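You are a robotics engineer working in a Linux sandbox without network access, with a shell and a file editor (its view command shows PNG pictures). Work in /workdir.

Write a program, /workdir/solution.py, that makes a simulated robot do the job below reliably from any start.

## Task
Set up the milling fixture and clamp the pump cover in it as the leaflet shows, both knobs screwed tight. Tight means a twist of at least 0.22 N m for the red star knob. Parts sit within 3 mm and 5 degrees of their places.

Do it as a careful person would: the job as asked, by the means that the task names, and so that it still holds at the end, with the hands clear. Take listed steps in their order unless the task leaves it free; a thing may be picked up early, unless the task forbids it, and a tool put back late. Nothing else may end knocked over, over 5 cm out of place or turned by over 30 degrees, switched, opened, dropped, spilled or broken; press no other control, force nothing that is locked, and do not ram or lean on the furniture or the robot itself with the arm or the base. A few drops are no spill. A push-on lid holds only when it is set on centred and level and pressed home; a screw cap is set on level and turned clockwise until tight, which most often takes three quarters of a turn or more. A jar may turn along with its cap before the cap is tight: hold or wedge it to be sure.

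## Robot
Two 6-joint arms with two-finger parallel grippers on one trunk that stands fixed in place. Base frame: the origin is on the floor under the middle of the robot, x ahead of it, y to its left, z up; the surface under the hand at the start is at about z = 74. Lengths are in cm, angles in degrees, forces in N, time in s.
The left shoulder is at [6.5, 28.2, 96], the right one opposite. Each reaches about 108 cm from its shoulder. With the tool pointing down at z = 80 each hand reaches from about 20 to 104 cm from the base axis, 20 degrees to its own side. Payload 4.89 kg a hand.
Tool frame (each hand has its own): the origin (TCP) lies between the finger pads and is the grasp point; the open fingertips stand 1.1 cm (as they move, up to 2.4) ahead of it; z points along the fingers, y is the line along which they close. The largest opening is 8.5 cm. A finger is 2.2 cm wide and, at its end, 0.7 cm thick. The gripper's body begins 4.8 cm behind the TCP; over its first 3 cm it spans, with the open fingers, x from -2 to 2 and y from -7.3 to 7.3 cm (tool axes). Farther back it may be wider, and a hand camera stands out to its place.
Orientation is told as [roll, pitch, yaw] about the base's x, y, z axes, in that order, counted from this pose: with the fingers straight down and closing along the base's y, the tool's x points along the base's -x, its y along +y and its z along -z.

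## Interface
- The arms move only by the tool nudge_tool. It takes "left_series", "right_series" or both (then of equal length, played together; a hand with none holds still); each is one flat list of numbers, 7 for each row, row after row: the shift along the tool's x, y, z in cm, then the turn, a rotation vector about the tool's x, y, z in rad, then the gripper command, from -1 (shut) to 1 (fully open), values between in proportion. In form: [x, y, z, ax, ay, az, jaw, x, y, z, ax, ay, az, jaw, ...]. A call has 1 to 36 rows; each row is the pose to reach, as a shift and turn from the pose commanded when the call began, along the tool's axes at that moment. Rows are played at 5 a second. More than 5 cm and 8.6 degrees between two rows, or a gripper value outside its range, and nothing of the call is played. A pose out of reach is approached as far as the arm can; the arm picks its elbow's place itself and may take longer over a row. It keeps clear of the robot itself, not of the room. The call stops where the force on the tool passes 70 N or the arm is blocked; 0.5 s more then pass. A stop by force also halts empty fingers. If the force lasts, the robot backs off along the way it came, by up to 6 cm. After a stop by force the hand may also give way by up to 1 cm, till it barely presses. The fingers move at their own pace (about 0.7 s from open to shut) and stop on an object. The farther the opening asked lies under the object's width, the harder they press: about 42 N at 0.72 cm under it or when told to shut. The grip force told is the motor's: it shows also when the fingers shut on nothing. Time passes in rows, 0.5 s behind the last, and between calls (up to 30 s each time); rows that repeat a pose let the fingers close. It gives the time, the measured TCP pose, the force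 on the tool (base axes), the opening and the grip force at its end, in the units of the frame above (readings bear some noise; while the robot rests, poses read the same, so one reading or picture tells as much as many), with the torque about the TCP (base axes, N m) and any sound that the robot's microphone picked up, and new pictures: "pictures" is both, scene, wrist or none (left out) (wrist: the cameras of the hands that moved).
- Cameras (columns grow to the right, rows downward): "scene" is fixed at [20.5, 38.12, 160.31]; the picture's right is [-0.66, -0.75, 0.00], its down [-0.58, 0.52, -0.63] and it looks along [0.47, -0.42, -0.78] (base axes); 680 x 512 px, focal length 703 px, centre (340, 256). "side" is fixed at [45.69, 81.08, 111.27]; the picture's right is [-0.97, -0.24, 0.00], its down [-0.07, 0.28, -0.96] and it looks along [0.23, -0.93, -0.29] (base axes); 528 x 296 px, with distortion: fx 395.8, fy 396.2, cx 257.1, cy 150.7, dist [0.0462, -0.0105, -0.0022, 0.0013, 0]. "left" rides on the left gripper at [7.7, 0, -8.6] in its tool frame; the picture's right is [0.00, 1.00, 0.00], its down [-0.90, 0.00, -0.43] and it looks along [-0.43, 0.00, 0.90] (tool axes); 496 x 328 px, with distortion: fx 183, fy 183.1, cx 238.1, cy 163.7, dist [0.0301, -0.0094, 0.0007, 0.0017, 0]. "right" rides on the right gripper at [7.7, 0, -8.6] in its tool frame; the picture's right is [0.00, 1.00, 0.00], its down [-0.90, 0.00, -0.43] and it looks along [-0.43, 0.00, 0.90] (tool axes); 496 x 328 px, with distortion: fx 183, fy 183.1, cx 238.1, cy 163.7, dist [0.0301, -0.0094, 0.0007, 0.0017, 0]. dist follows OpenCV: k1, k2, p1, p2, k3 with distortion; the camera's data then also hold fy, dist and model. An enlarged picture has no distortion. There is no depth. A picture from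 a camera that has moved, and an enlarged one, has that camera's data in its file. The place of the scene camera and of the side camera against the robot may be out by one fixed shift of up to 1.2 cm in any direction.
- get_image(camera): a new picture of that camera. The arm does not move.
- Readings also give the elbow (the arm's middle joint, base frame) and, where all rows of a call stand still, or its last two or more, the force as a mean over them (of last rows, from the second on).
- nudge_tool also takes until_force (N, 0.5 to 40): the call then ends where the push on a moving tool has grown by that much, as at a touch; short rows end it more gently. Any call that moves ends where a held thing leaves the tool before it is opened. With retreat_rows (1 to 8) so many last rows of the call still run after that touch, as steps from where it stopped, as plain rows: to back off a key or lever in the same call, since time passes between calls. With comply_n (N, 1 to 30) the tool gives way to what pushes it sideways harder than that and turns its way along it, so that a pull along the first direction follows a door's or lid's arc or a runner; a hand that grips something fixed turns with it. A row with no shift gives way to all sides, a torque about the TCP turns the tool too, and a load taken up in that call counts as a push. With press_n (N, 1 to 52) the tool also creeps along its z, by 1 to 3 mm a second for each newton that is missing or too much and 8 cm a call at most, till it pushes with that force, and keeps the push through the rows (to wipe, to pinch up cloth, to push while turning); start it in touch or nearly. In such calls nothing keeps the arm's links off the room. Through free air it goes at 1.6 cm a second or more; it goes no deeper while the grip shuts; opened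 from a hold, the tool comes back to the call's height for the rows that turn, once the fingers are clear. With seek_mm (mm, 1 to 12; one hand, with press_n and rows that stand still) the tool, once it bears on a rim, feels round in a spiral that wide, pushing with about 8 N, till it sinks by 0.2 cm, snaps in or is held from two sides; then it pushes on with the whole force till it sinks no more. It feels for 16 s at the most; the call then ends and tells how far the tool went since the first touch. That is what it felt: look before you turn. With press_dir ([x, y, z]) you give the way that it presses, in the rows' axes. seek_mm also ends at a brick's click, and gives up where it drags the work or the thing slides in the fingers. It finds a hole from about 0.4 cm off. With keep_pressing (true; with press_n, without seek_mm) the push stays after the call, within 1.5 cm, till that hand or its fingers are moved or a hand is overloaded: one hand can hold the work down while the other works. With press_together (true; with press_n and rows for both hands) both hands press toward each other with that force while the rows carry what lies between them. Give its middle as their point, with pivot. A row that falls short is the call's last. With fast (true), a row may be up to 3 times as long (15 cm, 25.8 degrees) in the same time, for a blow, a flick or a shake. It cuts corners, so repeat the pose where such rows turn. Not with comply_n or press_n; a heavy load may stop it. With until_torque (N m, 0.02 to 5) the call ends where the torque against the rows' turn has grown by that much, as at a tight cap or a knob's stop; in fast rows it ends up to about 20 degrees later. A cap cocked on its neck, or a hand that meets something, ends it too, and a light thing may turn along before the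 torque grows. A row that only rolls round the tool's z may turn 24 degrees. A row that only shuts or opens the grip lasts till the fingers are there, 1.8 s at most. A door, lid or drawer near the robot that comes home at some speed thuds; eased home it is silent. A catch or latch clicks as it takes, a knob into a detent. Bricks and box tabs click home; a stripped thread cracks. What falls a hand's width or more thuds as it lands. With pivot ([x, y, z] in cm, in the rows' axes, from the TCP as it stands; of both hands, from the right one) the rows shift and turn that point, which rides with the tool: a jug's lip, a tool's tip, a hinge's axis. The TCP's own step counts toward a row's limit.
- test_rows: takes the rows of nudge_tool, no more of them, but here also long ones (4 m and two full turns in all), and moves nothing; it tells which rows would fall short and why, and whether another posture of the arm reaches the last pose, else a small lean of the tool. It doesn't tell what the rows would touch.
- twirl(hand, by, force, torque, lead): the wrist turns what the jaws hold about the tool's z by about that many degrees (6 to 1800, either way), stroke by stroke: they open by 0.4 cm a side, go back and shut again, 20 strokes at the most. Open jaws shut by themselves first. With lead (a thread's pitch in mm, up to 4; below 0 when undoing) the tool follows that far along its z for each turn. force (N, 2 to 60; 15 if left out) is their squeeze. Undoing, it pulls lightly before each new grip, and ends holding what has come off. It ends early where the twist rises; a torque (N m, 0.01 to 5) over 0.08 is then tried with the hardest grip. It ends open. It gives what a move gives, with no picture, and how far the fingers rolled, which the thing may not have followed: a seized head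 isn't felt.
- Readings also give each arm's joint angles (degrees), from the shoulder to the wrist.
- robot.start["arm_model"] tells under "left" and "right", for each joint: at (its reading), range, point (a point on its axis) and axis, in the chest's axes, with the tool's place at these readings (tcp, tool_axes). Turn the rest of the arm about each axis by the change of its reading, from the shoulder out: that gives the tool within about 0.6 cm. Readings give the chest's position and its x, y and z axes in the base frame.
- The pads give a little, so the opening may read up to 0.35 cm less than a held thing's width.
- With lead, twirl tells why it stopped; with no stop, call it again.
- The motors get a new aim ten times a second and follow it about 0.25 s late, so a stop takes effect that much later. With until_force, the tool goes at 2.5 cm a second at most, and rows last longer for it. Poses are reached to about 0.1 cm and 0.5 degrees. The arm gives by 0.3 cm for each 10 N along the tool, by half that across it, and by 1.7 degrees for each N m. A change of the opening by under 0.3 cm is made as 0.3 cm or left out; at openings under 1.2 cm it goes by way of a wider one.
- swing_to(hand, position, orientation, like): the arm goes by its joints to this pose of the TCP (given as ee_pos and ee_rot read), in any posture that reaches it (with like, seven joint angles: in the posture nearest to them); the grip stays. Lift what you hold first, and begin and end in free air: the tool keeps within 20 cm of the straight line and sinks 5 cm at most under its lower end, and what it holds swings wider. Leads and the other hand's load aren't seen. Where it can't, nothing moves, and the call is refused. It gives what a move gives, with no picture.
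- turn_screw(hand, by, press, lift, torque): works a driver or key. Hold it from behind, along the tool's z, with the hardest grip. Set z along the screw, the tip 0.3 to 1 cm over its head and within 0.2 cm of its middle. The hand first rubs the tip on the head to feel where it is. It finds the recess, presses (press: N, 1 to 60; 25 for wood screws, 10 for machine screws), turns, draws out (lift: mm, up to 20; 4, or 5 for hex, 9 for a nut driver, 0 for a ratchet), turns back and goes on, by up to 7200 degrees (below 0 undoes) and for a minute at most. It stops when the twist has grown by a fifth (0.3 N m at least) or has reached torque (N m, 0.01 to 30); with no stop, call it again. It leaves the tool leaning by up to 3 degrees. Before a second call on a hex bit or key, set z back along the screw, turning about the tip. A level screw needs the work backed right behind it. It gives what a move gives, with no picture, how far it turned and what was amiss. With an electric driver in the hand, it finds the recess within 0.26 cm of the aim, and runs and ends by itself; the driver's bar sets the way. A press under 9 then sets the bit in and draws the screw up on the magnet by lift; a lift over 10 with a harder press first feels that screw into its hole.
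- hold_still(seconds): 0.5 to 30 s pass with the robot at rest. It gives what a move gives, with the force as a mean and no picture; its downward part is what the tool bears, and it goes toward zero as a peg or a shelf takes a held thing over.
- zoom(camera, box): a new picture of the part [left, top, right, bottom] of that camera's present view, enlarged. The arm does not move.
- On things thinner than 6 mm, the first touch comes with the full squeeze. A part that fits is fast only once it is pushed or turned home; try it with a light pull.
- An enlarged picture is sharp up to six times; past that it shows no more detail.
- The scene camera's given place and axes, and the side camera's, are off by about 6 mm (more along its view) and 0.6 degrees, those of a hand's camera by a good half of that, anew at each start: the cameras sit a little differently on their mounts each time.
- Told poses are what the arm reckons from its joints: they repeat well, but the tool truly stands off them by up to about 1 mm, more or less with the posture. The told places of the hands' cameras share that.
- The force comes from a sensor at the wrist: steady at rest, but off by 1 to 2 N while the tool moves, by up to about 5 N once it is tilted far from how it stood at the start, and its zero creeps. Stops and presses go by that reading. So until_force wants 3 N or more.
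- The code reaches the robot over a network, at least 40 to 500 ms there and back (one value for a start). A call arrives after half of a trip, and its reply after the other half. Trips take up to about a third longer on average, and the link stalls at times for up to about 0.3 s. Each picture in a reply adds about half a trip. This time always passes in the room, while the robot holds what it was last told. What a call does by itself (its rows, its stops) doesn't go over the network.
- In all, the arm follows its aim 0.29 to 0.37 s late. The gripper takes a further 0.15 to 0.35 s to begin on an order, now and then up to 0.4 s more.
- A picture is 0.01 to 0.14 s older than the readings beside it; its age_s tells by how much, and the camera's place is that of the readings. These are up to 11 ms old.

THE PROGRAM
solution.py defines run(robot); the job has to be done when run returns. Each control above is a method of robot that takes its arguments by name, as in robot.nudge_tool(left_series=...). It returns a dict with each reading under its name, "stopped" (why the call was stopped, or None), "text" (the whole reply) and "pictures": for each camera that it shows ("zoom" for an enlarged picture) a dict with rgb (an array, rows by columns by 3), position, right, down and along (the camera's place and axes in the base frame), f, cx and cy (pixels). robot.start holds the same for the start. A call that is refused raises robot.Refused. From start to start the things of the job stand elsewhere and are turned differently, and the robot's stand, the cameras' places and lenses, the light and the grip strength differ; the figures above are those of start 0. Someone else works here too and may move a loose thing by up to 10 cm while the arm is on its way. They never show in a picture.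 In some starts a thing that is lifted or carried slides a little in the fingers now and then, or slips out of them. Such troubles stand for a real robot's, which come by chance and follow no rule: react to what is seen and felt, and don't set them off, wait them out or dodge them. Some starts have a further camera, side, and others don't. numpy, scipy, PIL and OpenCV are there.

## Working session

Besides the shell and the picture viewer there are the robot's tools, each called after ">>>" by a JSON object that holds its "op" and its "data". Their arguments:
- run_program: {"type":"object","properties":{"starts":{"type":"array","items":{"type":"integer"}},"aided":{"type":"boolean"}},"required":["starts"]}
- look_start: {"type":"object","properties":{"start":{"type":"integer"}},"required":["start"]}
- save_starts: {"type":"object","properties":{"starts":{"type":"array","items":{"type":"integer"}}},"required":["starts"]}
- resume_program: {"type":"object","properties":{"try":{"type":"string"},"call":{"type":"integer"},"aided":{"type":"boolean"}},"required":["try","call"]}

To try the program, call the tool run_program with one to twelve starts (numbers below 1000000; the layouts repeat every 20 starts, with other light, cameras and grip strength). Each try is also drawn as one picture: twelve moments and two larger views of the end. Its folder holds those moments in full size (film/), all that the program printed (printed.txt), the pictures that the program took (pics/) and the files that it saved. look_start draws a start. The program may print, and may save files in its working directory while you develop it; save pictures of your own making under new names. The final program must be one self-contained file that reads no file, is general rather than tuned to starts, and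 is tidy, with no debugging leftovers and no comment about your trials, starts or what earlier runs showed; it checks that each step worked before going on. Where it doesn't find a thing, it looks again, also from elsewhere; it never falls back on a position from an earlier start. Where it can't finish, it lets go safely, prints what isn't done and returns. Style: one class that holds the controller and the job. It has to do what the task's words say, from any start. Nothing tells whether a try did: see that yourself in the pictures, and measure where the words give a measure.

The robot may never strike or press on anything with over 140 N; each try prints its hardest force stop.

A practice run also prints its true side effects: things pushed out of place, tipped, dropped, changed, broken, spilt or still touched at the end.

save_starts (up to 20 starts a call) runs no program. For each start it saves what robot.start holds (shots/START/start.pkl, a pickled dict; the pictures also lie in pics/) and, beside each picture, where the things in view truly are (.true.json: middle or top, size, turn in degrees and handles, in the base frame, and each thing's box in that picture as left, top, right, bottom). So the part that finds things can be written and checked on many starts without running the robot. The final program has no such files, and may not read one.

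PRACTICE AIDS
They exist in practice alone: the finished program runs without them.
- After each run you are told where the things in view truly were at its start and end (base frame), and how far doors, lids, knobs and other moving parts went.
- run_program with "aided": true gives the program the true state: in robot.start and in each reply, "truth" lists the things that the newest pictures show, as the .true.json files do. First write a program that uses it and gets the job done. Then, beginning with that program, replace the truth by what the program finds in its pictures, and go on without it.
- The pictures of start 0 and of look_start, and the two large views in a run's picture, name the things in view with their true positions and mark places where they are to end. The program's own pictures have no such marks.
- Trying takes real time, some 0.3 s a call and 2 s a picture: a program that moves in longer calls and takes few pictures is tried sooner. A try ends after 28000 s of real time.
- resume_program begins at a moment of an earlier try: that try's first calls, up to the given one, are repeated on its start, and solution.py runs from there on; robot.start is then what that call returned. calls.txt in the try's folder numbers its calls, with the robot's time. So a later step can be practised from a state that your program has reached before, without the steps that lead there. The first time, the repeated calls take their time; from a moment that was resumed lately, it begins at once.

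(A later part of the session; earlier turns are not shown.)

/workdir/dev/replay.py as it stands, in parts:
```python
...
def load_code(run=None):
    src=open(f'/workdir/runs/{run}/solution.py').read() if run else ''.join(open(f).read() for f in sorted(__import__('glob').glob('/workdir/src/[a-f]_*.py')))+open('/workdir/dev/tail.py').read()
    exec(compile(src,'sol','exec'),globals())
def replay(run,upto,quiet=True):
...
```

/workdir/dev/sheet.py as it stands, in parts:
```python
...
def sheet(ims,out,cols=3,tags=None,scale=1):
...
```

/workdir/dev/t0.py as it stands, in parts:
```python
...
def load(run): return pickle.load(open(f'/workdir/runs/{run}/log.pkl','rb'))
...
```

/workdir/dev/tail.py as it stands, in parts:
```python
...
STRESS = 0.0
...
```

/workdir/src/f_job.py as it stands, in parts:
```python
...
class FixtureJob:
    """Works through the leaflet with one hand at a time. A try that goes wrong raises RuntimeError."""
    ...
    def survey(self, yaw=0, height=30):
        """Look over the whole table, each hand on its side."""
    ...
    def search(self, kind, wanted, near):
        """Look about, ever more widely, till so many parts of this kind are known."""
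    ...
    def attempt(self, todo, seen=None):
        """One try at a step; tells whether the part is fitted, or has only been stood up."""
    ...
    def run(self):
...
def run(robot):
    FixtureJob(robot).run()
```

>>> {"op": "run_program", "data": {"starts": [17,40,41,42,44,46,48,52,53,55]}}

```text
start 17: the program ran to its end; ended at 2047 s after 875 calls; force stops 0; side effects: none; picture: runs/014_start17/film.png
truly, at the start (base frame, cm): rest pad middle [81.1, 34.7, 75.5], turned -4.0 degrees; heel post middle [89.2, 24.8, 76.3], turned 150.0 degrees; rest pad middle [55.2, 5.2, 75.5], turned 91.0 degrees; heel post middle [56.7, 17.4, 76.3], turned 172.0 degrees; large locating pin middle [84.7, 23.3, 76.3], turned -1.0 degrees; small locating pin middle [79.8, 10.0, 76.3], turned -2.0 degrees; aluminium pump cover middle [48.2, 8.3, 74.8], turned 78.0 degrees; strap clamp middle [73.6, -40.1, 74.6], turned -67.0 degrees; thick washer middle [67.2, -21.0, 74.4], turned 101.0 degrees; strap clamp middle [52.0, -43.2, 74.6], turned -15.0 degrees; thick washer middle [55.9, -25.5, 74.4], turned 166.0 degrees; red star knob middle [79.4, -16.3, 75.1], turned 2.0 degrees; red star knob middle [63.5, -36.5, 75.1], turned -156.0 degrees; white pin stand middle [66.5, 28.0, 75.0], turned -90.0 degrees
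truly, at the end (base frame, cm): rest pad middle [67.5, 5.4, 77.5], turned 81.0 degrees; heel post middle [67.5, -11.8, 78.3], turned 109.0 degrees; rest pad middle [67.5, -5.4, 77.5], turned 122.0 degrees; heel post middle [67.5, 11.8, 78.3], turned 91.0 degrees; large locating pin middle [66.7, 2.0, 78.3], turned -91.0 degrees; small locating pin middle [68.4, -2.2, 78.3], turned -160.0 degrees; aluminium pump cover middle [67.5, 0.0, 79.8], turned -90.0 degrees; strap clamp middle [67.6, 9.1, 81.2], turned 90.0 degrees; thick washer middle [67.5, 8.7, 82.2], turned 147.0 degrees; strap clamp middle [67.5, -8.9, 81.2], turned -90.0 degrees; thick washer middle [67.6, -8.5, 82.2], turned -98.0 degrees; red star knob middle [67.5, 8.6, 83.7], turned -66.0 degrees; red star knob middle [67.5, -8.6, 83.7], turned 42.0 degrees; white pin stand middle [66.5, 28.0, 75.0], turned -90.0 degrees

start 40: the program ran to its end; ended at 1755 s after 699 calls; force stops 0; side effects: none; picture: runs/014_start40/film.png
truly, at the start (base frame, cm): rest pad middle [85.4, 23.2, 75.5], turned -165.0 degrees; heel post middle [63.5, 23.3, 76.3], turned 59.0 degrees; rest pad middle [79.3, 28.3, 75.5], turned -32.0 degrees; heel post middle [90.7, 26.5, 76.3], turned -26.0 degrees; large locating pin middle [87.2, 16.5, 76.3], turned 163.0 degrees; small locating pin middle [58.5, 23.7, 76.3], turned -96.0 degrees; aluminium pump cover middle [55.7, 11.9, 74.8], turned -177.0 degrees; strap clamp middle [56.2, -32.3, 74.6], turned 151.0 degrees; thick washer middle [73.5, -38.7, 74.4], turned 5.0 degrees; strap clamp middle [57.0, -9.4, 74.6], turned -165.0 degrees; thick washer middle [58.0, 5.1, 74.4], turned 26.0 degrees; red star knob middle [81.8, -19.0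, 75.1], turned 77.0 degrees; red star knob middle [72.4, -15.0, 75.1], turned -71.0 degrees; white pin stand middle [71.5, 33.0, 75.0], turned -90.0 degrees
truly, at the end (base frame, cm): rest pad middle [72.5, 10.4, 77.5], turned 118.0 degrees; heel post middle [72.5, 16.8, 78.3], turned -23.0 degrees; rest pad middle [72.5, -0.4, 77.5], turned 96.0 degrees; heel post middle [72.5, -6.8, 78.3], turned 62.0 degrees; large locating pin middle [71.7, 7.0, 78.3], turned -79.0 degrees; small locating pin middle [73.4, 2.8, 78.3], turned -175.0 degrees; aluminium pump cover middle [72.5, 4.9, 79.8], turned -90.0 degrees; strap clamp middle [72.4, -4.1, 81.2], turned -90.0 degrees; thick washer middle [72.5, -3.7, 82.2], turned -73.0 degrees; strap clamp middle [72.5, 13.9, 81.2], turned 90.0 degrees; thick washer middle [72.5, 13.5, 82.2], turned -47.0 degrees; red star knob middle [72.5, -3.6, 83.7], turned 109.0 degrees; red star knob middle [72.5, 13.6, 83.7], turned -98.0 degrees; white pin stand middle [71.5, 33.0, 75.0], turned -90.0 degrees

start 41: the program ran to its end; ended at 837 s after 297 calls; force stops 0; side effects: none; picture: runs/014_start41/film.png
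truly, at the start (base frame, cm): rest pad middle [76.9, 24.3, 75.5], turned 146.0 degrees; heel post middle [79.0, 29.3, 76.3], turned 22.0 degrees; rest pad middle [74.5, 6.2, 75.5], turned 42.0 degrees; heel post middle [43.7, 13.7, 76.3], turned -149.0 degrees; large locating pin middle [78.5, 12.5, 76.3], turned -170.0 degrees; small locating pin middle [48.2, 29.0, 76.3], turned -95.0 degrees; aluminium pump cover middle [47.1, -5.9, 74.8], turned -145.0 degrees; strap clamp middle [75.5, -3.9, 74.6], turned -52.0 degrees; thick washer middle [74.7, -19.6, 74.4], turned -74.0 degrees; strap clamp middle [63.3, -21.5, 74.6], turned 169.0 degrees; thick washer middle [71.0, -29.5, 74.4], turned -111.0 degrees; red star knob middle [82.3, -34.4, 75.1], turned 77.0 degrees; red star knob middle [69.5, -39.9, 75.1], turned -148.0 degrees; white pin stand middle [61.5, 28.0, 75.0], turned -90.0 degrees
truly, at the end (base frame, cm): rest pad middle [62.5, -5.4, 77.5], turned -152.0 degrees; heel post middle [79.0, 29.3, 76.3], turned 22.0 degrees; rest pad middle [62.5, 5.4, 77.5], turned -38.0 degrees; heel post middle [43.7, 13.7, 76.3], turned -149.0 degrees; large locating pin middle [61.7, 2.0, 78.3], turned 117.0 degrees; small locating pin middle [63.6, -2.2, 78.2], turned 33.0 degrees; aluminium pump cover middle [47.1, -5.9, 74.8], turned -145.0 degrees; strap clamp middle [75.5, -3.9, 74.6], turned -52.0 degrees; thick washer middle [74.7, -19.6, 74.4], turned -74.0 degrees; strap clamp middle [63.3, -21.5, 74.6], turned 169.0 degrees; thick washer middle [71.0, -29.5, 74.4], turned -111.0 degrees; red star knob middle [82.3, -34.4, 75.1], turned 77.0 degrees; red star knob middle [69.5, -39.9, 75.1], turned -148.0 degrees; white pin stand middle [61.5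, 28.0, 75.0], turned -90.0 degrees

start 42: the program ran to its end; ended at 1313 s after 571 calls; force stops 0; side effects: none; picture: runs/014_start42/film.png
truly, at the start (base frame, cm): rest pad middle [80.9, 15.8, 75.5], turned -92.0 degrees; heel post middle [56.9, 32.5, 76.3], turned 69.0 degrees; rest pad middle [79.0, -11.1, 75.5], turned 122.0 degrees; heel post middle [83.4, 43.7, 76.3], turned 167.0 degrees; large locating pin middle [82.0, 27.9, 76.3], turned 86.0 degrees; small locating pin middle [76.0, 5.6, 76.3], turned 137.0 degrees; aluminium pump cover middle [52.8, -0.3, 74.8], turned -2.0 degrees; strap clamp middle [55.5, -34.3, 74.6], turned -86.0 degrees; thick washer middle [69.9, -34.0, 74.4], turned -23.0 degrees; strap clamp middle [58.6, -22.2, 74.6], turned 96.0 degrees; thick washer middle [51.5, -15.0, 74.4], turned 108.0 degrees; red star knob middle [73.9, -26.3, 75.1], turned 60.0 degrees; red star knob middle [69.4, -40.6, 75.1], turned -168.0 degrees; white pin stand middle [66.5, 28.0, 75.0], turned -90.0 degrees
truly, at the end (base frame, cm): rest pad middle [67.5, 5.4, 77.5], turned -169.0 degrees; heel post middle [67.5, 11.8, 78.3], turned 158.0 degrees; rest pad middle [67.5, -5.4, 77.5], turned 18.0 degrees; heel post middle [67.5, -11.8, 78.3], turned -122.0 degrees; large locating pin middle [66.7, 2.0, 78.3], turned 86.0 degrees; small locating pin middle [68.4, -2.2, 78.3], turned 52.0 degrees; aluminium pump cover middle [67.4, -0.1, 79.8], turned -90.0 degrees; strap clamp middle [67.5, -9.0, 81.2], turned -90.0 degrees; thick washer middle [67.5, -8.7, 82.2], turned -107.0 degrees; strap clamp middle [67.6, 9.0, 81.2], turned 90.0 degrees; thick washer middle [67.5, 8.5, 82.2], turned -104.0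 degrees; red star knob middle [67.5, 8.6, 83.7], turned 114.0 degrees; red star knob middle [67.5, -8.6, 83.7], turned -97.0 degrees; white pin stand middle [66.5, 28.0, 75.0], turned -90.0 degrees

start 44: the program ran to its end; ended at 2020 s after 782 calls; force stops 0; side effects: none; picture: runs/014_start44/film.png
truly, at the start (base frame, cm): rest pad middle [70.4, 13.5, 75.5], turned 92.0 degrees; heel post middle [39.4, 5.5, 76.3], turned -123.0 degrees; rest pad middle [69.9, 25.8, 75.5], turned 128.0 degrees; heel post middle [48.9, 5.5, 76.3], turned 72.0 degrees; large locating pin middle [72.3, 2.3, 76.3], turned -145.0 degrees; small locating pin middle [36.9, 32.6, 76.3], turned -118.0 degrees; aluminium pump cover middle [36.4, -7.6, 74.8], turned -84.0 degrees; strap clamp middle [61.9, -41.2, 74.6], turned 158.0 degrees; thick washer middle [71.9, -8.6, 74.4], turned -7.0 degrees; strap clamp middle [63.6, -30.0, 74.6], turned 88.0 degrees; thick washer middle [47.9, -24.4, 74.4], turned 143.0 degrees; red star knob middle [63.6, -20.2, 75.1], turned 38.0 degrees; red star knob middle [48.2, -8.1, 75.1], turned 121.0 degrees; white pin stand middle [56.5, 28.0, 75.0], turned -90.0 degrees; leaflet middle [90.2, 3.2, 87.3], turned -91.0 degrees
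truly, at the end (base frame, cm): rest pad middle [57.5, 5.5, 77.5], turned 15.0 degrees; heel post middle [57.5, -11.8, 78.3], turned -178.0 degrees; rest pad middle [57.5, -5.4, 77.5], turned 49.0 degrees; heel post middle [57.5, 11.8, 78.3], turned -17.0 degrees; large locating pin middle [56.7, 2.0, 78.3], turned 77.0 degrees; small locating pin middle [58.4, -2.2, 78.3], turned -156.0 degrees; aluminium pump cover middle [57.6, 0.0, 79.8], turned -90.0 degrees; strap clamp middle [57.6, -9.1, 81.2], turned -90.0 degrees; thick washer middle [57.6, 8.6, 82.2], turned 62.0 degrees; strap clamp middle [57.6, 9.1, 81.2], turned 90.0 degrees; thick washer middle [57.6, -8.6, 82.2], turned -128.0 degrees; red star knob middle [55.7, -9.3, 78.8], turned 33.0 degrees; red star knob middle [57.5, 8.6, 83.7], turned -176.0 degrees; white pin stand middle [56.5, 28.0, 75.0], turned -90.0 degrees

start 46: the program ran to its end; ended at 3297 s after 1023 calls; force stops 0; side effects: fx pad0 on the floor; picture: runs/014_start46/film.png
truly, at the start (base frame, cm): rest pad middle [86.0, 22.1, 75.5], turned -174.0 degrees; heel post middle [62.8, 25.1, 76.3], turned -165.0 degrees; rest pad middle [49.4, 4.6, 75.5], turned 26.0 degrees; heel post middle [82.8, 30.2, 76.3], turned -24.0 degrees; large locating pin middle [81.1, 36.3, 76.3], turned 177.0 degrees; small locating pin middle [56.8, 25.7, 76.3], turned 13.0 degrees; aluminium pump cover middle [57.5, 13.2, 74.8], turned 81.0 degrees; strap clamp middle [54.8, -7.7, 74.6], turned -74.0 degrees; thick washer middle [65.4, -38.7, 74.4], turned -64.0 degrees; strap clamp middle [79.7, -33.4, 74.6], turned 117.0 degrees; thick washer middle [86.1, -7.0, 74.4], turned -69.0 degrees; red star knob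 middle [74.9, -25.1, 75.1], turned 119.0 degrees; red star knob middle [52.5, -19.1, 75.1], turned 179.0 degrees; white pin stand middle [71.5, 28.0, 75.0], turned -90.0 degrees
truly, at the end (base frame, cm): rest pad middle [49.3, 36.7, 1.5], turned 0.0 degrees; heel post middle [62.8, 25.1, 76.3], turned -165.0 degrees; rest pad middle [72.5, 5.4, 77.5], turned -35.0 degrees; heel post middle [82.8, 30.2, 76.3], turned -24.0 degrees; large locating pin middle [81.1, 36.3, 76.3], turned 177.0 degrees; small locating pin middle [56.8, 25.7, 76.3], turned 13.0 degrees; aluminium pump cover middle [57.5, 13.2, 74.8], turned 81.0 degrees; strap clamp middle [54.8, -7.7, 74.6], turned -74.0 degrees; thick washer middle [65.4, -38.7, 74.4], turned -64.0 degrees; strap clamp middle [79.7, -33.4, 74.6], turned 117.0 degrees; thick washer middle [86.1, -7.0, 74.4], turned -69.0 degrees; red star knob middle [74.9, -25.1, 75.1], turned 119.0 degrees; red star knob middle [52.5, -19.1, 75.1], turned 179.0 degrees; white pin stand middle [71.5, 28.0, 75.0], turned -90.0 degrees

start 48: the program ran to its end; ended at 4992 s after 1719 calls; force stops 0; side effects: none; picture: runs/014_start48/film.png
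truly, at the start (base frame, cm): rest pad middle [92.1, 18.8, 75.5], turned 15.0 degrees; heel post middle [78.0, 38.1, 76.3], turned -27.0 degrees; rest pad middle [61.7, -15.0, 75.5], turned 75.0 degrees; heel post middle [88.8, 10.7, 76.3], turned -145.0 degrees; large locating pin middle [80.7, 32.7, 76.3], turned -103.0 degrees; small locating pin middle [61.2, 16.2, 76.3], turned 65.0 degrees; aluminium pump cover middle [55.2, 4.8, 74.8], turned -82.0 degrees; strap clamp middle [87.8, -23.6, 74.6], turned -116.0 degrees; thick washer middle [50.5, -41.9, 74.4], turned -18.0 degrees; strap clamp middle [67.4, -37.5, 74.6], turned 106.0 degrees; thick washer middle [59.5, -8.5, 74.4], turned 50.0 degrees; red star knob middle [84.4, -11.4, 75.1], turned 143.0 degrees; red star knob middle [95.6, -40.7, 75.1], turned 21.0 degrees; white pin stand middle [71.5, 23.0, 75.0], turned -90.0 degrees
truly, at the end (base frame, cm): rest pad middle [72.5, 0.4, 77.5], turned 103.0 degrees; heel post middle [78.0, 38.1, 76.3], turned -27.0 degrees; rest pad middle [72.5, -10.3, 77.5], turned -100.0 degrees; heel post middle [88.8, 10.7, 76.3], turned -145.0 degrees; large locating pin middle [71.7, -3.0, 78.3], turned -16.0 degrees; small locating pin middle [55.1, 6.9, 77.0], turned 69.0 degrees; aluminium pump cover middle [55.2, 4.8, 74.8], turned -82.0 degrees; strap clamp middle [87.8, -23.6, 74.6], turned -116.0 degrees; thick washer middle [50.5, -41.9, 74.4], turned -18.0 degrees; strap clamp middle [67.4, -37.5, 74.6], turned 106.0 degrees; thick washer middle [59.5, -8.5, 74.4], turned 50.0 degrees; red star knob middle [84.4, -11.4, 75.1], turned 143.0 degrees; red star knob middle [95.6, -40.7, 75.1], turned 21.0 degrees; white pin stand middle [71.5, 23.0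, 75.0], turned -90.0 degrees

start 52: the program ran to its end; ended at 1263 s after 437 calls; force stops 0; side effects: none; picture: runs/014_start52/film.png
truly, at the start (base frame, cm): rest pad middle [72.1, 16.7, 75.5], turned -160.0 degrees; heel post middle [45.9, 23.3, 76.3], turned -18.0 degrees; rest pad middle [45.9, 3.0, 75.5], turned -69.0 degrees; heel post middle [75.8, -8.9, 76.3], turned -59.0 degrees; large locating pin middle [41.0, 1.0, 76.3], turned 45.0 degrees; small locating pin middle [56.1, 34.1, 76.3], turned 35.0 degrees; aluminium pump cover middle [47.5, -14.3, 74.8], turned 56.0 degrees; strap clamp middle [64.6, -41.0, 74.6], turned -55.0 degrees; thick washer middle [43.0, -38.1, 74.4], turned -64.0 degrees; strap clamp middle [66.6, -27.8, 74.6], turned 8.0 degrees; thick washer middle [38.9, -23.6, 74.4], turned -98.0 degrees; red star knob middle [71.1, -46.1, 75.1], turned 85.0 degrees; red star knob middle [75.2, -18.4, 75.1], turned 127.0 degrees; white pin stand middle [61.5, 23.0, 75.0], turned -90.0 degrees
truly, at the end (base frame, cm): rest pad middle [62.5, 0.4, 77.5], turned 121.0 degrees; heel post middle [45.9, 23.3, 76.3], turned -18.0 degrees; rest pad middle [98.4, -35.1, 75.2], turned -2.0 degrees; heel post middle [75.8, -8.9, 76.3], turned -59.0 degrees; large locating pin middle [41.0, 1.0, 76.3], turned 45.0 degrees; small locating pin middle [56.1, 34.1, 76.3], turned 35.0 degrees; aluminium pump cover middle [47.5, -14.3, 74.8], turned 56.0 degrees; strap clamp middle [64.6, -41.0, 74.6], turned -55.0 degrees; thick washer middle [43.0, -38.1, 74.4], turned -64.0 degrees; strap clamp middle [66.7, -27.8, 74.6], turned 8.0 degrees; thick washer middle [38.9, -23.6, 74.4], turned -98.0 degrees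; red star knob middle [71.1, -46.1, 75.1], turned 85.0 degrees; red star knob middle [75.2, -18.4, 75.1], turned 127.0 degrees; white pin stand middle [61.5, 23.0, 75.0], turned -90.0 degrees

start 53: the program ran to its end; ended at 659 s after 271 calls; force stops 0; side effects: none; picture: runs/014_start53/film.png
truly, at the start (base frame, cm): rest pad middle [73.4, 29.6, 75.5], turned 5.0 degrees; heel post middle [66.0, 45.3, 76.3], turned -18.0 degrees; rest pad middle [45.0, 26.1, 75.5], turned -158.0 degrees; heel post middle [54.3, 17.2, 76.3], turned 54.0 degrees; large locating pin middle [49.5, 15.5, 76.3], turned 120.0 degrees; small locating pin middle [51.1, 6.4, 76.3], turned -134.0 degrees; aluminium pump cover middle [45.6, 0.6, 74.8], turned -90.0 degrees; strap clamp middle [52.1, -25.2, 74.6], turned 12.0 degrees; thick washer middle [42.8, -9.8, 74.4], turned 153.0 degrees; strap clamp middle [44.5, -19.2, 74.6], turned -16.0 degrees; thick washer middle [41.8, -24.1, 74.4], turned -90.0 degrees; red star knob middle [49.6, -6.6, 75.1], turned 108.0 degrees; red star knob middle [74.3, -15.8, 75.1], turned -43.0 degrees; white pin stand middle [61.5, 33.0, 75.0], turned -90.0 degrees; leaflet middle [93.1, 14.4, 87.3], turned -105.0 degrees
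truly, at the end (base frame, cm): rest pad middle [62.5, 10.4, 77.5], turned 91.0 degrees; heel post middle [66.0, 45.3, 76.3], turned -18.0 degrees; rest pad middle [62.5, -0.4, 77.5], turned -77.0 degrees; heel post middle [54.3, 17.2, 76.3], turned 54.0 degrees; large locating pin middle [61.7, 7.0, 78.3], turned -20.0 degrees; small locating pin middle [50.0, -3.6, 75.0], turned -143.0 degrees; aluminium pump cover middle [45.6, 0.6, 74.8], turned -90.0 degrees; strap clamp middle [52.1, -25.2, 74.6], turned 12.0 degrees; thick washer middle [42.8, -9.8, 74.4], turned 153.0 degrees; strap clamp middle [44.5, -19.2, 74.6], turned -16.0 degrees; thick washer middle [41.8, -24.1, 74.4], turned -90.0 degrees; red star knob middle [49.6, -6.9, 75.1], turned 103.0 degrees; red star knob middle [74.3, -15.8, 75.1], turned -43.0 degrees; white pin stand middle [61.5, 33.0, 75.0], turned -90.0 degrees; leaflet middle [93.1, 14.4, 87.3], turned -105.0 degrees

start 55: the program ran to its end; ended at 1664 s after 636 calls; force stops 0; side effects: none; picture: runs/014_start55/film.png
truly, at the start (base frame, cm): rest pad middle [82.3, 15.8, 75.5], turned 89.0 degrees; heel post middle [85.0, -14.2, 76.3], turned -36.0 degrees; rest pad middle [70.1, 12.2, 75.5], turned -80.0 degrees; heel post middle [53.4, 8.2, 76.3], turned 169.0 degrees; large locating pin middle [58.7, 17.0, 76.3], turned -79.0 degrees; small locating pin middle [57.9, -0.2, 76.3], turned 179.0 degrees; aluminium pump cover middle [58.1, -11.3, 74.8], turned 37.0 degrees; strap clamp middle [80.6, -48.3, 74.6], turned -157.0 degrees; thick washer middle [76.1, -33.9, 74.4], turned -18.0 degrees; strap clamp middle [51.4, -29.0, 74.6], turned -36.0 degrees; thick washer middle [58.1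, -24.1, 74.4], turned 104.0 degrees; red star knob middle [78.1, -26.3, 75.1], turned -3.0 degrees; red star knob middle [67.2, -41.3, 75.1], turned 136.0 degrees; white pin stand middle [71.5, 23.0, 75.0], turned -90.0 degrees
truly, at the end (base frame, cm): rest pad middle [72.5, 0.5, 77.5], turned -58.0 degrees; heel post middle [72.5, -16.8, 78.3], turned 47.0 degrees; rest pad middle [72.5, -10.3, 77.5], turned -12.0 degrees; heel post middle [72.5, 6.9, 78.3], turned 98.0 degrees; large locating pin middle [71.7, -3.0, 78.3], turned -163.0 degrees; small locating pin middle [73.4, -7.2, 78.3], turned 108.0 degrees; aluminium pump cover middle [72.6, -5.0, 79.8], turned -90.0 degrees; strap clamp middle [62.8, -11.0, 75.9], turned 33.0 degrees; thick washer middle [63.5, -15.5, 74.4], turned -177.0 degrees; strap clamp middle [72.6, 3.9, 81.2], turned 90.0 degrees; thick washer middle [72.6, 3.6, 82.2], turned 77.0 degrees; red star knob middle [75.5, -12.8, 78.8], turned 162.0 degrees; red star knob middle [67.2, -41.3, 75.1], turned 136.0 degrees; white pin stand middle [71.5, 23.0, 75.0], turned -90.0 degrees
```

```bash
cd /workdir; cat > dev/sum2.py <<'E'
import sys,glob,re,os,itertools
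for d in sorted(glob.glob(f'/workdir/runs/{sys.argv[1]}_*'),key=lambda d:int(d.split('start')[1])):
    L=open(d+'/log.txt').read().split('\n')
    print('==',d.split('/')[-1],[l for l in L if l.startswith('END')],'drops',sum('left the tool' in l for l in L),'stress',sum('STRESS' in l for l in L),'surveys',sum('survey(' in l for l in L))
    last=''; out=[]
    for l in L:
        m=re.search(r'\[\d+s (#\d+ .)\]',l)
        if m: last=m.group(1)
        if (l.startswith(('Trying','Stopped','Traceback')) and 'slipped' not in l) or 'REFUSED' in l or 'passed its limit' in l or 'Error' in l or '!!' in l: out.append((last,l[:130].replace('Trying again: ','')))
    for k,g in itertools.groupby(out,key=lambda o:o[1]):
        g=list(g); print('   ',g[0][0],f'x{len(g)}' if len(g)>1 else '',k)
E
python3 dev/sum2.py 014
```

```text
== 014_start17 ['END t 2046.6 calls 854 cpu 376'] drops 22 stress 21 surveys 2
    #545 l x2 the strap is no longer where it was.
== 014_start40 ['END t 1754.8 calls 687 cpu 255'] drops 12 stress 12 surveys 1
== 014_start41 ['END t 836.8 calls 296 cpu 109'] drops 1 stress 1 surveys 1
    #129 r x19 the hands cannot get at the small pin.
    #291 r  Stopped: the small pin (right) could not be fitted.
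== 014_start42 ['END t 1313.1 calls 564 cpu 204'] drops 7 stress 7 surveys 2
    #259 r  the pump cover sits badly in the fingers.
== 014_start44 ['END t 2020.2 calls 773 cpu 424'] drops 9 stress 9 surveys 4
    #158 l x7 the fingers met something on their way to the large pin.
    #633 r x16 the hands cannot get at the star knob.
    #768 r  Stopped: the star knob (right) could not be fitted.
== 014_start46 ['END t 3297.1 calls 1016 cpu 935'] drops 7 stress 7 surveys 33
    #362 r x10 no rest pad is in sight.
    #1012 r  Stopped: the rest pad (right) could not be fitted.
== 014_start48 ['END t 4991.7 calls 1711 cpu 1446'] drops 8 stress 8 surveys 58
    #169 r  the rest pad is not as it was seen before.
    #176 r  the rest pad is no longer where it was.
    #443 r x19 no small pin is in sight.
    #1707 r  Stopped: the small pin (right) could not be fitted.
== 014_start52 ['END t 1262.7 calls 430 cpu 452'] drops 9 stress 7 surveys 5
    #332 r x11 the fingers met something on their way to the rest pad.
    #422 r  Stopped: the rest pad (right) could not be fitted.
== 014_start53 ['END t 659.4 calls 269 cpu 140'] drops 2 stress 2 surveys 1
    #138 r x19 the hands cannot get at the small pin.
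    #264 r  Stopped: the small pin (right) could not be fitted.
== 014_start55 ['END t 1663.8 calls 627 cpu 299'] drops 9 stress 9 surveys 3
    #81 l  the rest pad is not as it was seen before.
    #88 l  the rest pad is no longer where it was.
    #503 r x18 the hands cannot get at the star knob.
    #622 r  Stopped: the star knob (left) could not be fitted.
```

```bash
cd /workdir; cat > /tmp/p.py <<'E'
exec(open('/workdir/dev/replay.py').read())
import cv2,numpy as np
def grab(run,n,k=2):
    tape=pickle.load(open(f'/workdir/runs/{run}/tape.pkl','rb'))
    z=[(i,t) for i,t in enumerate(tape) if t[0]=='zoom' and i<=n][-k:]
    return [(f'{run[4:]} #{i}',cv2.imdecode(t[2]['pictures']['zoom']['rgb'],-1)) for i,t in z]
if __name__=='__main__':
    a=[]
    for s in sys.argv[2:]:
        r,n,*k=s.split(':'); a+=grab(f'{sys.argv[1]}_start{r}',int(n),*map(int,k))
    sheet([i for _,i in a],'/tmp/s.png',3,[n for n,_ in a],0.75)
E
cat dev/sheet.py; python3 /tmp/p.py 014 41:129:1 44:158:1 44:633:1 52:332:2 53:138:1 55:503:2 48:300:1; grep -n "" runs/014_start55/log.txt | sed -n '/attempt(star knob/,$p' | head -40 | cut -c1-220
```

```text
import pickle,sys,numpy as np
from PIL import Image,ImageDraw
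def sheet(ims,out,cols=3,tags=None,scale=1):
    ims=[Image.fromarray(i) if isinstance(i,np.ndarray) else i for i in ims]
    if scale!=1: ims=[i.resize((int(i.width*scale),int(i.height*scale)),Image.LANCZOS) for i in ims]
    w=max(i.width for i in ims);h=max(i.height for i in ims)
    W=Image.new('RGB',(w*cols,h*((len(ims)+cols-1)//cols)))
    for k,i in enumerate(ims):
        i=i.copy()
        if tags: ImageDraw.Draw(i).text((3,3),str(tags[k]),fill='yellow')
        W.paste(i,((k%cols)*w,(k//cols)*h))
    W.save(out)
if __name__=='__main__':
    L=pickle.load(open(sys.argv[1],'rb'))
    a,b=int(sys.argv[2]),int(sys.argv[3])
    sheet([l['pic']['rgb'] for l in L[a:b]],'/tmp/s.png',int(sys.argv[4]) if len(sys.argv)>4 else 3,[f"{a+i} {l['tag']} f={l['pic']['f']}" for i,l in enumerate(L[a:b])],float(sys.argv[5]) if len(sys.argv)>5 else 1)
254:[1102s #442 r] attempt(star knob (left), None) ...
255:  [1107s #444 r] look_over([ 78.18 -26.38  75.28]) -> None 
256:  [1107s #445 r] inspect(<star knob [ 78.18 -26.38  75.28] tilt 0 yaw 15 q 0.87>) -> <star knob [ 78.19 -26.37  75.29] tilt 0 yaw 15 q 0.89> 
257:      #449 {'until_force': 7} rows 9 pos [78.17, -26.4, 77.22] F [0.0, 0.7, 0.3] Tz -0.01 w 4.49  
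258:  [1120s #450 r] take(<star knob [ 78.19 -26.37  75.29] tilt 0 yaw 15 q 0.89>) -> None <grip fit at [ 78.19 -26.37  77.2 ] lean 0 yaw -3 pitch 0 w 3.5 cost 0.2>
259:      #451 {} rows 24 pos [74.56, -6.99, 87.11] F [0.1, 0.7, 0.0] Tz -0.01 w 0.0 STRESS row 10: the held thing left the tool 
260:Trying again: the star knob slipped out of the fingers.
261:[1126s #451 r] recover() ...
262:[1130s #453 r] attempt(star knob (left), None) ...
263:  [1134s #455 r] look_over([74.56 -6.99 87.11]) -> None 
264:  [1141s #457 r] look_over([47.19 -6.53 76.1 ]) -> None 
265:  [1152s #460 l] look_over([46.39  5.34 76.1 ]) -> None 
266:  [1161s #463 r] look_over([ 46.87 -58.23  76.1 ]) -> None 
267:  [1232s #484 l] survey() -> None 
268:      <star knob [ 67.28 -41.32  75.28] tilt 0 yaw 10 q 0.86>
269:      <pin stand [71.39 22.9  75.15] tilt 0 yaw 90 q 0.87>
270:      <star knob [ 75.24 -13.67  78.55] tilt 51 yaw 173 q 0.84>
271:      <washer [73.2  6.2 78.8] tilt 98 yaw 178 q 0.67>
272:      <washer [99.58 24.83 75.29] tilt 95 yaw -112 q 0.58>
273:      <unknown thing [46.63  3.25 76.1 ] tilt 0 yaw 0 q 0.00>
274:  [1250s #487 r] look_over([ 75.24 -13.67  78.55]) -> None 
275:  [1250s #488 r] inspect(<star knob [ 75.24 -13.67  78.55] tilt 51 yaw 173 q 0.84>) -> <star knob [ 75.38 -13.59  78.56] tilt 51 yaw 172 q 0.70> 
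276:      #492 {'until_force': 7} rows 11 pos [76.06, -13.8, 80.73] F [0.1, 1.2, -0.2] Tz -0.02 w 4.63  
277:  [1266s #493 r] take(<star knob [ 75.38 -13.59  78.56] tilt 51 yaw 172 q 0.70>) -> None <grip move at [ 76.17 -13.73  80.32] lean 0 yaw -11 pitch 0 w 3.6 cost 6.2>
278:[1266s #493 r] set_down() ...
279:  [1266s #495 r] put_down_pose() -> <[ 60.86 -27.    77.29] tilt 180.0 yaw -178.2> 
280:      #496 {} rows 19 pos [73.27, -16.2, 88.0] F [0.7, 1.4, 0.2] Tz -0.02 w 0.0 STRESS row 2: the held thing left the tool 
281:Trying again: the star knob slipped out of the fingers.
282:[1272s #496 r] recover() ...
283:[1276s #498 r] attempt(star knob (left), None) ...
284:  [1278s #500 r] look_over([ 73.27 -16.2   88.  ]) -> None 
285:  [1284s #502 r] look_over([ 75.67 -12.85  78.79]) -> None 
286:  [1284s #503 r] inspect(<star knob [ 75.67 -12.85  78.79] tilt 50 yaw -109 q 0.89>) -> <star knob [ 75.69 -12.8   78.81] tilt 50 yaw -109 q 0.90> 
287:Trying again: the hands cannot get at the star knob.
288:[1294s #504 l] recover() ...
289:[1298s #506 l] attempt(star knob (left), None) ...
290:  [1305s #509 r] look_over([ 75.69 -12.8   78.81]) -> None 
291:  [1305s #510 r] inspect(<star knob [ 75.69 -12.8   78.81] tilt 50 yaw -109 q 0.90>) -> <star knob [ 75.66 -12.82  78.82] tilt 50 yaw -109 q 0.90> 
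292:Trying again: the hands cannot get at the star knob.
293:[1315s #511 l] recover() ...
```

View /tmp/s.png

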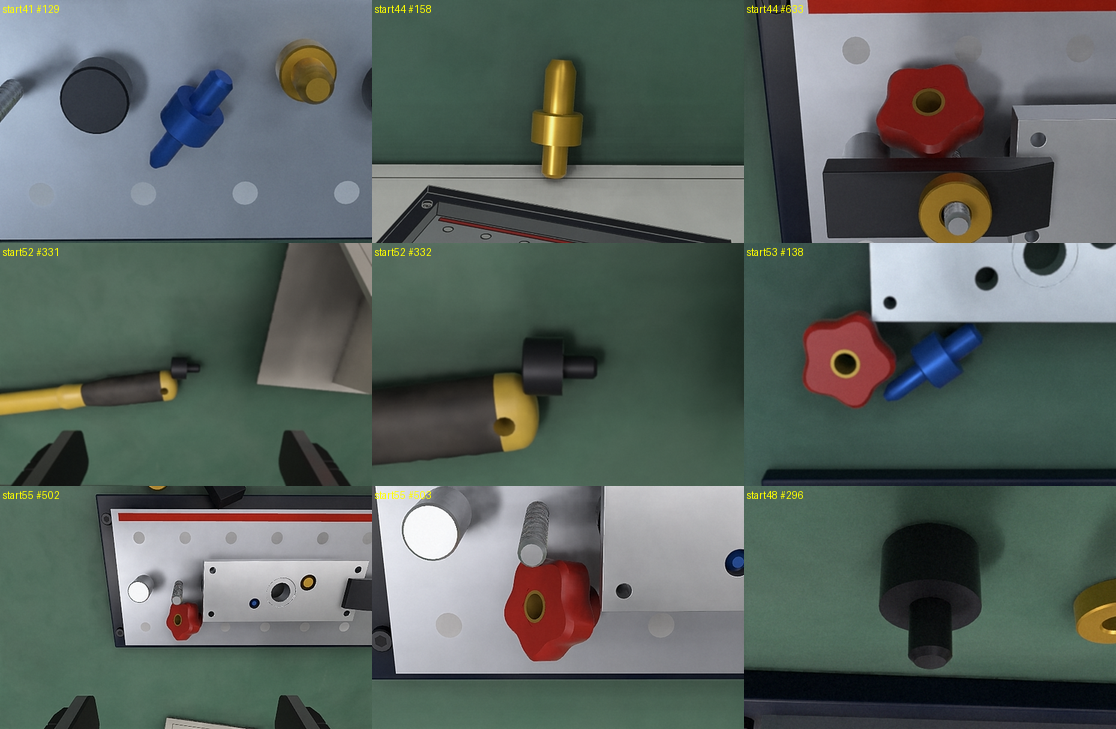

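```bash
cd /workdir; sed -n '/attempt(strap (right/,/attempt(star knob/p' runs/014_start55/log.txt | cut -c1-200 | tail -42; ls runs/014_start55/film; python3 /tmp/p.py 014 55:442:3 55:456:2 55:490:1
```

```text
      #377 {'until_force': 6} rows 19 pos [72.59, -13.57, 83.24] F [0.3, 0.9, 2.7] Tz -0.01 w 2.4  
  [948s #377 r] insert(strap (right)) -> None height 0.04
  [952s #380 r] on_seat(strap (right)) -> <strap [ 72.65 -14.17  81.38] tilt 1 yaw -90 q 0.74> 
[952s #380 r] attempt(washer (left), None) ...
  [957s #382 r] look_over([ 58.22 -24.12  74.49]) -> None 
  [957s #383 r] inspect(<washer [ 58.21 -24.11  74.49] tilt 0 yaw -1 q 0.89>) -> <washer [ 58.24 -24.08  74.49] tilt 0 yaw 0 q 0.85> 
      #387 {'until_force': 7} rows 7 pos [58.19, -24.02, 76.72] F [0.1, 1.6, 0.2] Tz 0.01 w 3.31  
  [967s #388 r] take(<washer [ 58.24 -24.08  74.49] tilt 0 yaw 0 q 0.85>) -> None <grip fit at [ 58.24 -24.08  76.62] lean 0 yaw 11 pitch 0 w 2.3 cost 0.2>
      #389 {} rows 24 pos [72.53, 3.57, 88.37] F [-0.4, 1.2, -0.2] Tz 0.0 w 0.0 STRESS row 17: the held thing left the tool 
Trying again: the washer slipped out of the fingers.
[974s #389 r] recover() ...
  [981s #393 r] on_seat(washer (left), 0) -> None 
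[981s #393 r] attempt(washer (left), None) ...
  [994s #396 l] look_over([72.53  3.57 88.37]) -> None 
  [1013s #399 r] look_over([67.16 -0.39 77.74]) -> None 
  [1013s #400 r] inspect(<washer [67.35 -0.43 77.75] tilt 0 yaw -0 q 0.82>) -> <washer [67.29 -0.4  77.91] tilt 0 yaw -0 q 0.92> 
      #404 {'until_force': 7} rows 7 pos [67.22, -0.4, 80.08] F [0.3, 1.3, 0.6] Tz 0.0 w 3.24  
  [1023s #405 r] take(<washer [67.29 -0.4  77.91] tilt 0 yaw -0 q 0.92>) -> None <grip fit at [67.29 -0.4  80.04] lean 0 yaw 7 pitch 0 w 2.3 cost 0.4>
  [1028s #407 r] check_hold() -> True <[ 0.04 -0.02  2.48] tilt 179.2 yaw -172.0>
      #409 {'until_force': 6} rows 13 pos [72.58, 3.66, 84.52] F [-1.0, 0.8, 4.8] Tz -0.02 w 2.23  
  [1034s #409 r] insert(washer (left)) -> None height 0.14
  [1038s #412 r] on_seat(washer (left)) -> <washer [72.63  3.52 82.42] tilt 0 yaw -90 q 0.89> 
[1038s #412 r] attempt(washer (right), None) ...
  [1043s #414 r] look_over([ 76.2  -33.99  74.49]) -> None 
  [1043s #415 r] inspect(<washer [ 76.2  -33.97  74.49] tilt 0 yaw -1 q 0.89>) -> <washer [ 76.23 -33.95  74.49] tilt 0 yaw -1 q 0.86> 
      #419 {'until_force': 7} rows 7 pos [76.23, -33.91, 76.69] F [0.3, 1.8, 0.2] Tz 0.0 w 3.31  
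  [1054s #420 r] take(<washer [ 76.23 -33.95  74.49] tilt 0 yaw -1 q 0.86>) -> None <grip fit at [ 76.23 -33.95  76.62] lean 0 yaw -11 pitch 0 w 2.3 cost 0.2>
      #421 {} rows 19 pos [72.67, -13.69, 88.35] F [-0.4, 0.5, 0.6] Tz 0.0 w 0.0 STRESS row 12: the held thing left the tool 
Trying again: the washer slipped out of the fingers.
[1060s #421 r] recover() ...
  [1067s #425 r] on_seat(washer (right), 0) -> None 
[1067s #425 r] attempt(washer (right), None) ...
  [1072s #427 r] look_over([ 72.67 -13.69  88.35]) -> None 
  [1075s #429 r] look_over([ 73.17 -16.37  82.3 ]) -> None 
  [1075s #430 r] inspect(<washer [ 73.17 -16.41  82.3 ] tilt 0 yaw -0 q 0.80>) -> <washer [ 73.18 -16.4   82.33] tilt 0 yaw -0 q 0.89> 
      #434 {'until_force': 7} rows 7 pos [73.17, -16.42, 84.55] F [-0.3, 1.2, -0.2] Tz -0.01 w 3.29  
  [1089s #435 r] take(<washer [ 73.18 -16.4   82.33] tilt 0 yaw -0 q 0.89>) -> None <grip fit at [ 73.18 -16.4   84.45] lean 0 yaw 100 pitch 0 w 2.3 cost 0.5>
  [1092s #437 r] check_hold() -> True <[-0.03 -0.02  2.42] tilt 180.0 yaw -79.9>
      #439 {'until_force': 6} rows 13 pos [72.57, -13.67, 84.48] F [-0.9, 0.5, 5.6] Tz 0.01 w 2.21  
  [1098s #439 r] insert(washer (right)) -> None height 0.16
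  [1102s #442 r] on_seat(washer (right)) -> <washer [ 72.61 -13.68  82.4 ] tilt 0 yaw -90 q 0.89> 
[1102s #442 r] attempt(star knob (left), None) ...
00_0s.png
01_41s.png
02_102s.png
03_172s.png
04_249s.png
05_398s.png
06_562s.png
07_869s.png
08_1018s.png
09_1193s.png
10_1475s.png
11_1664s.png
```

View /tmp/s.png

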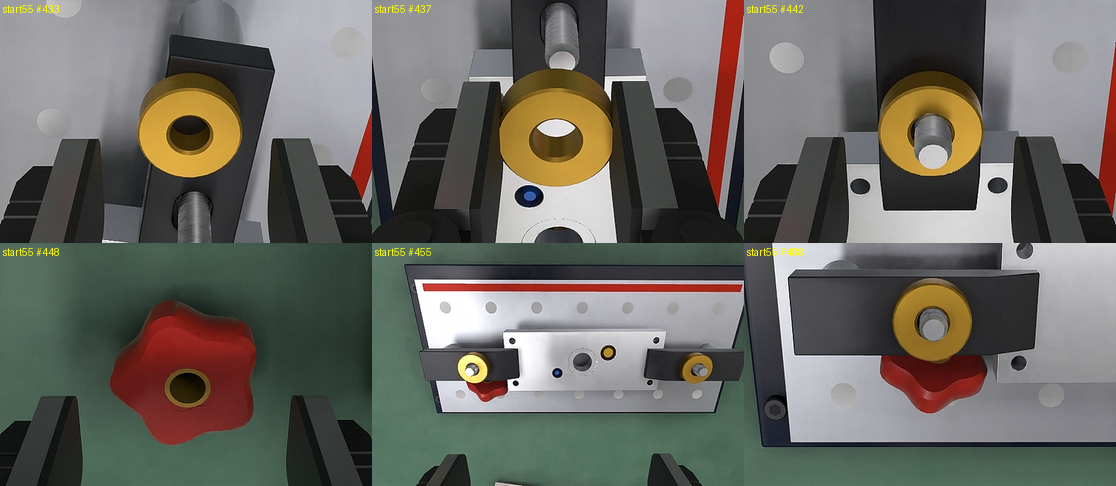

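```bash
cd /workdir; mkdir -p snaps; cat > dev/mksnap.py <<'E'
# mksnap.py run n1 n2.. : state at the first attempt() that begins at or after proxy call n
exec(open('/workdir/dev/replay.py').read())
import zlib,re
RUN=sys.argv[1]; want=[int(a) for a in sys.argv[2:]]
load_code(RUN)
log=open(f'/workdir/runs/{RUN}/log.txt').read()
stress=[int(m) for m in re.findall(r'#(\d+) .*STRESS',log)]
old=FixtureJob.attempt
def att(self,*a,**k):
    if want and self.robot.n>=want[0]:
        want.pop(0); n=self.robot.n
        d={k:getattr(self,k) for k in 'hue mounts mount_error aim readings opening hand last_seen table plates green ground'.split()}
        d['loose']=[(s.kind.name,s.pose,s.quality) for s in self.loose]; d['fitted']=list(range(len(self.fitted)))
        real=n+sum(s<=n for s in stress)
        pickle.dump({real:zlib.compress(pickle.dumps(d))},open(f'/workdir/snaps/{RUN}_{real}.pkl','wb')); print(RUN,n,'real',real,a[0].name,flush=True)
        if not want: raise SystemExit('done')
    return old(self,*a,**k)
FixtureJob.attempt=att
replay(RUN,10**6)
E
(for a in "41 132" "53 141" "52 325" "48 370"; do set -- $a; OMP_NUM_THREADS=1 python3 dev/mksnap.py 014_start$@; done > /tmp/snap1.txt 2>&1 &) ; (for a in "55 453 506" "44 150 636"; do set -- $a; OMP_NUM_THREADS=1 python3 dev/mksnap.py 014_start$@; done > /tmp/snap2.txt 2>&1 &) ; grep -n "STRESS\|slipped\|attempt(small" runs/014_start48/log.txt | sed -n 1,40p | tail -12 | cut -c1-150; sed -n '/attempt(rest pad (right/,/no rest pad/p' runs/014_start46/log.txt | grep -v "^      <" | tail -22 | cut -c1-200; python3 /tmp/p.py 014 48:385:6
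```

```text
551:[2412s #873 r] attempt(small pin (right), None) ...
599:[2628s #943 r] attempt(small pin (right), None) ...
645:[2839s #1011 r] attempt(small pin (right), None) ...
693:[3060s #1081 r] attempt(small pin (right), None) ...
741:[3283s #1151 r] attempt(small pin (right), None) ...
789:[3501s #1221 r] attempt(small pin (right), None) ...
837:[3718s #1291 r] attempt(small pin (right), None) ...
883:[3936s #1359 r] attempt(small pin (right), None) ...
931:[4158s #1429 r] attempt(small pin (right), None) ...
979:[4373s #1499 r] attempt(small pin (right), None) ...
1027:[4588s #1569 r] attempt(small pin (right), None) ...
1075:[4784s #1639 r] attempt(small pin (right), None) ...
  [2644s #822 r] look_over([ 46.76 -15.5   76.09]) -> None 
  [2649s #824 r] look_over([ 46.53 -40.11  76.09]) -> None 
  [2654s #826 r] look_over([ 46.89 -55.08  76.09]) -> None 
  [2723s #847 l] survey(70, 24) -> None 
  [2794s #868 r] survey(-70, 24) -> None 
Trying again: no rest pad is in sight.
[2799s #870 r] attempt(rest pad (right), None) ...
  [2807s #873 l] look_over([49.63 24.88 82.7 ]) -> None 
  [2882s #894 r] survey() -> None 
  [2894s #896 r] look_over([ 46.75 -14.44  76.09]) -> None 
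  [2900s #898 r] look_over([ 46.79 -55.03  76.09]) -> None 
  [2971s #919 l] survey(70, 24) -> None 
  [3042s #940 r] survey(-70, 24) -> None 
Trying again: no rest pad is in sight.
[3047s #942 r] attempt(rest pad (right), None) ...
  [3056s #945 l] look_over([49.63 24.88 82.7 ]) -> None 
  [3129s #966 r] survey() -> None 
  [3139s #968 r] look_over([ 46.77 -15.93  76.09]) -> None 
  [3145s #970 r] look_over([ 46.8  -56.14  76.09]) -> None 
  [3214s #991 l] survey(70, 24) -> None 
  [3287s #1012 r] survey(-70, 24) -> None 
Trying again: no rest pad is in sight.
```

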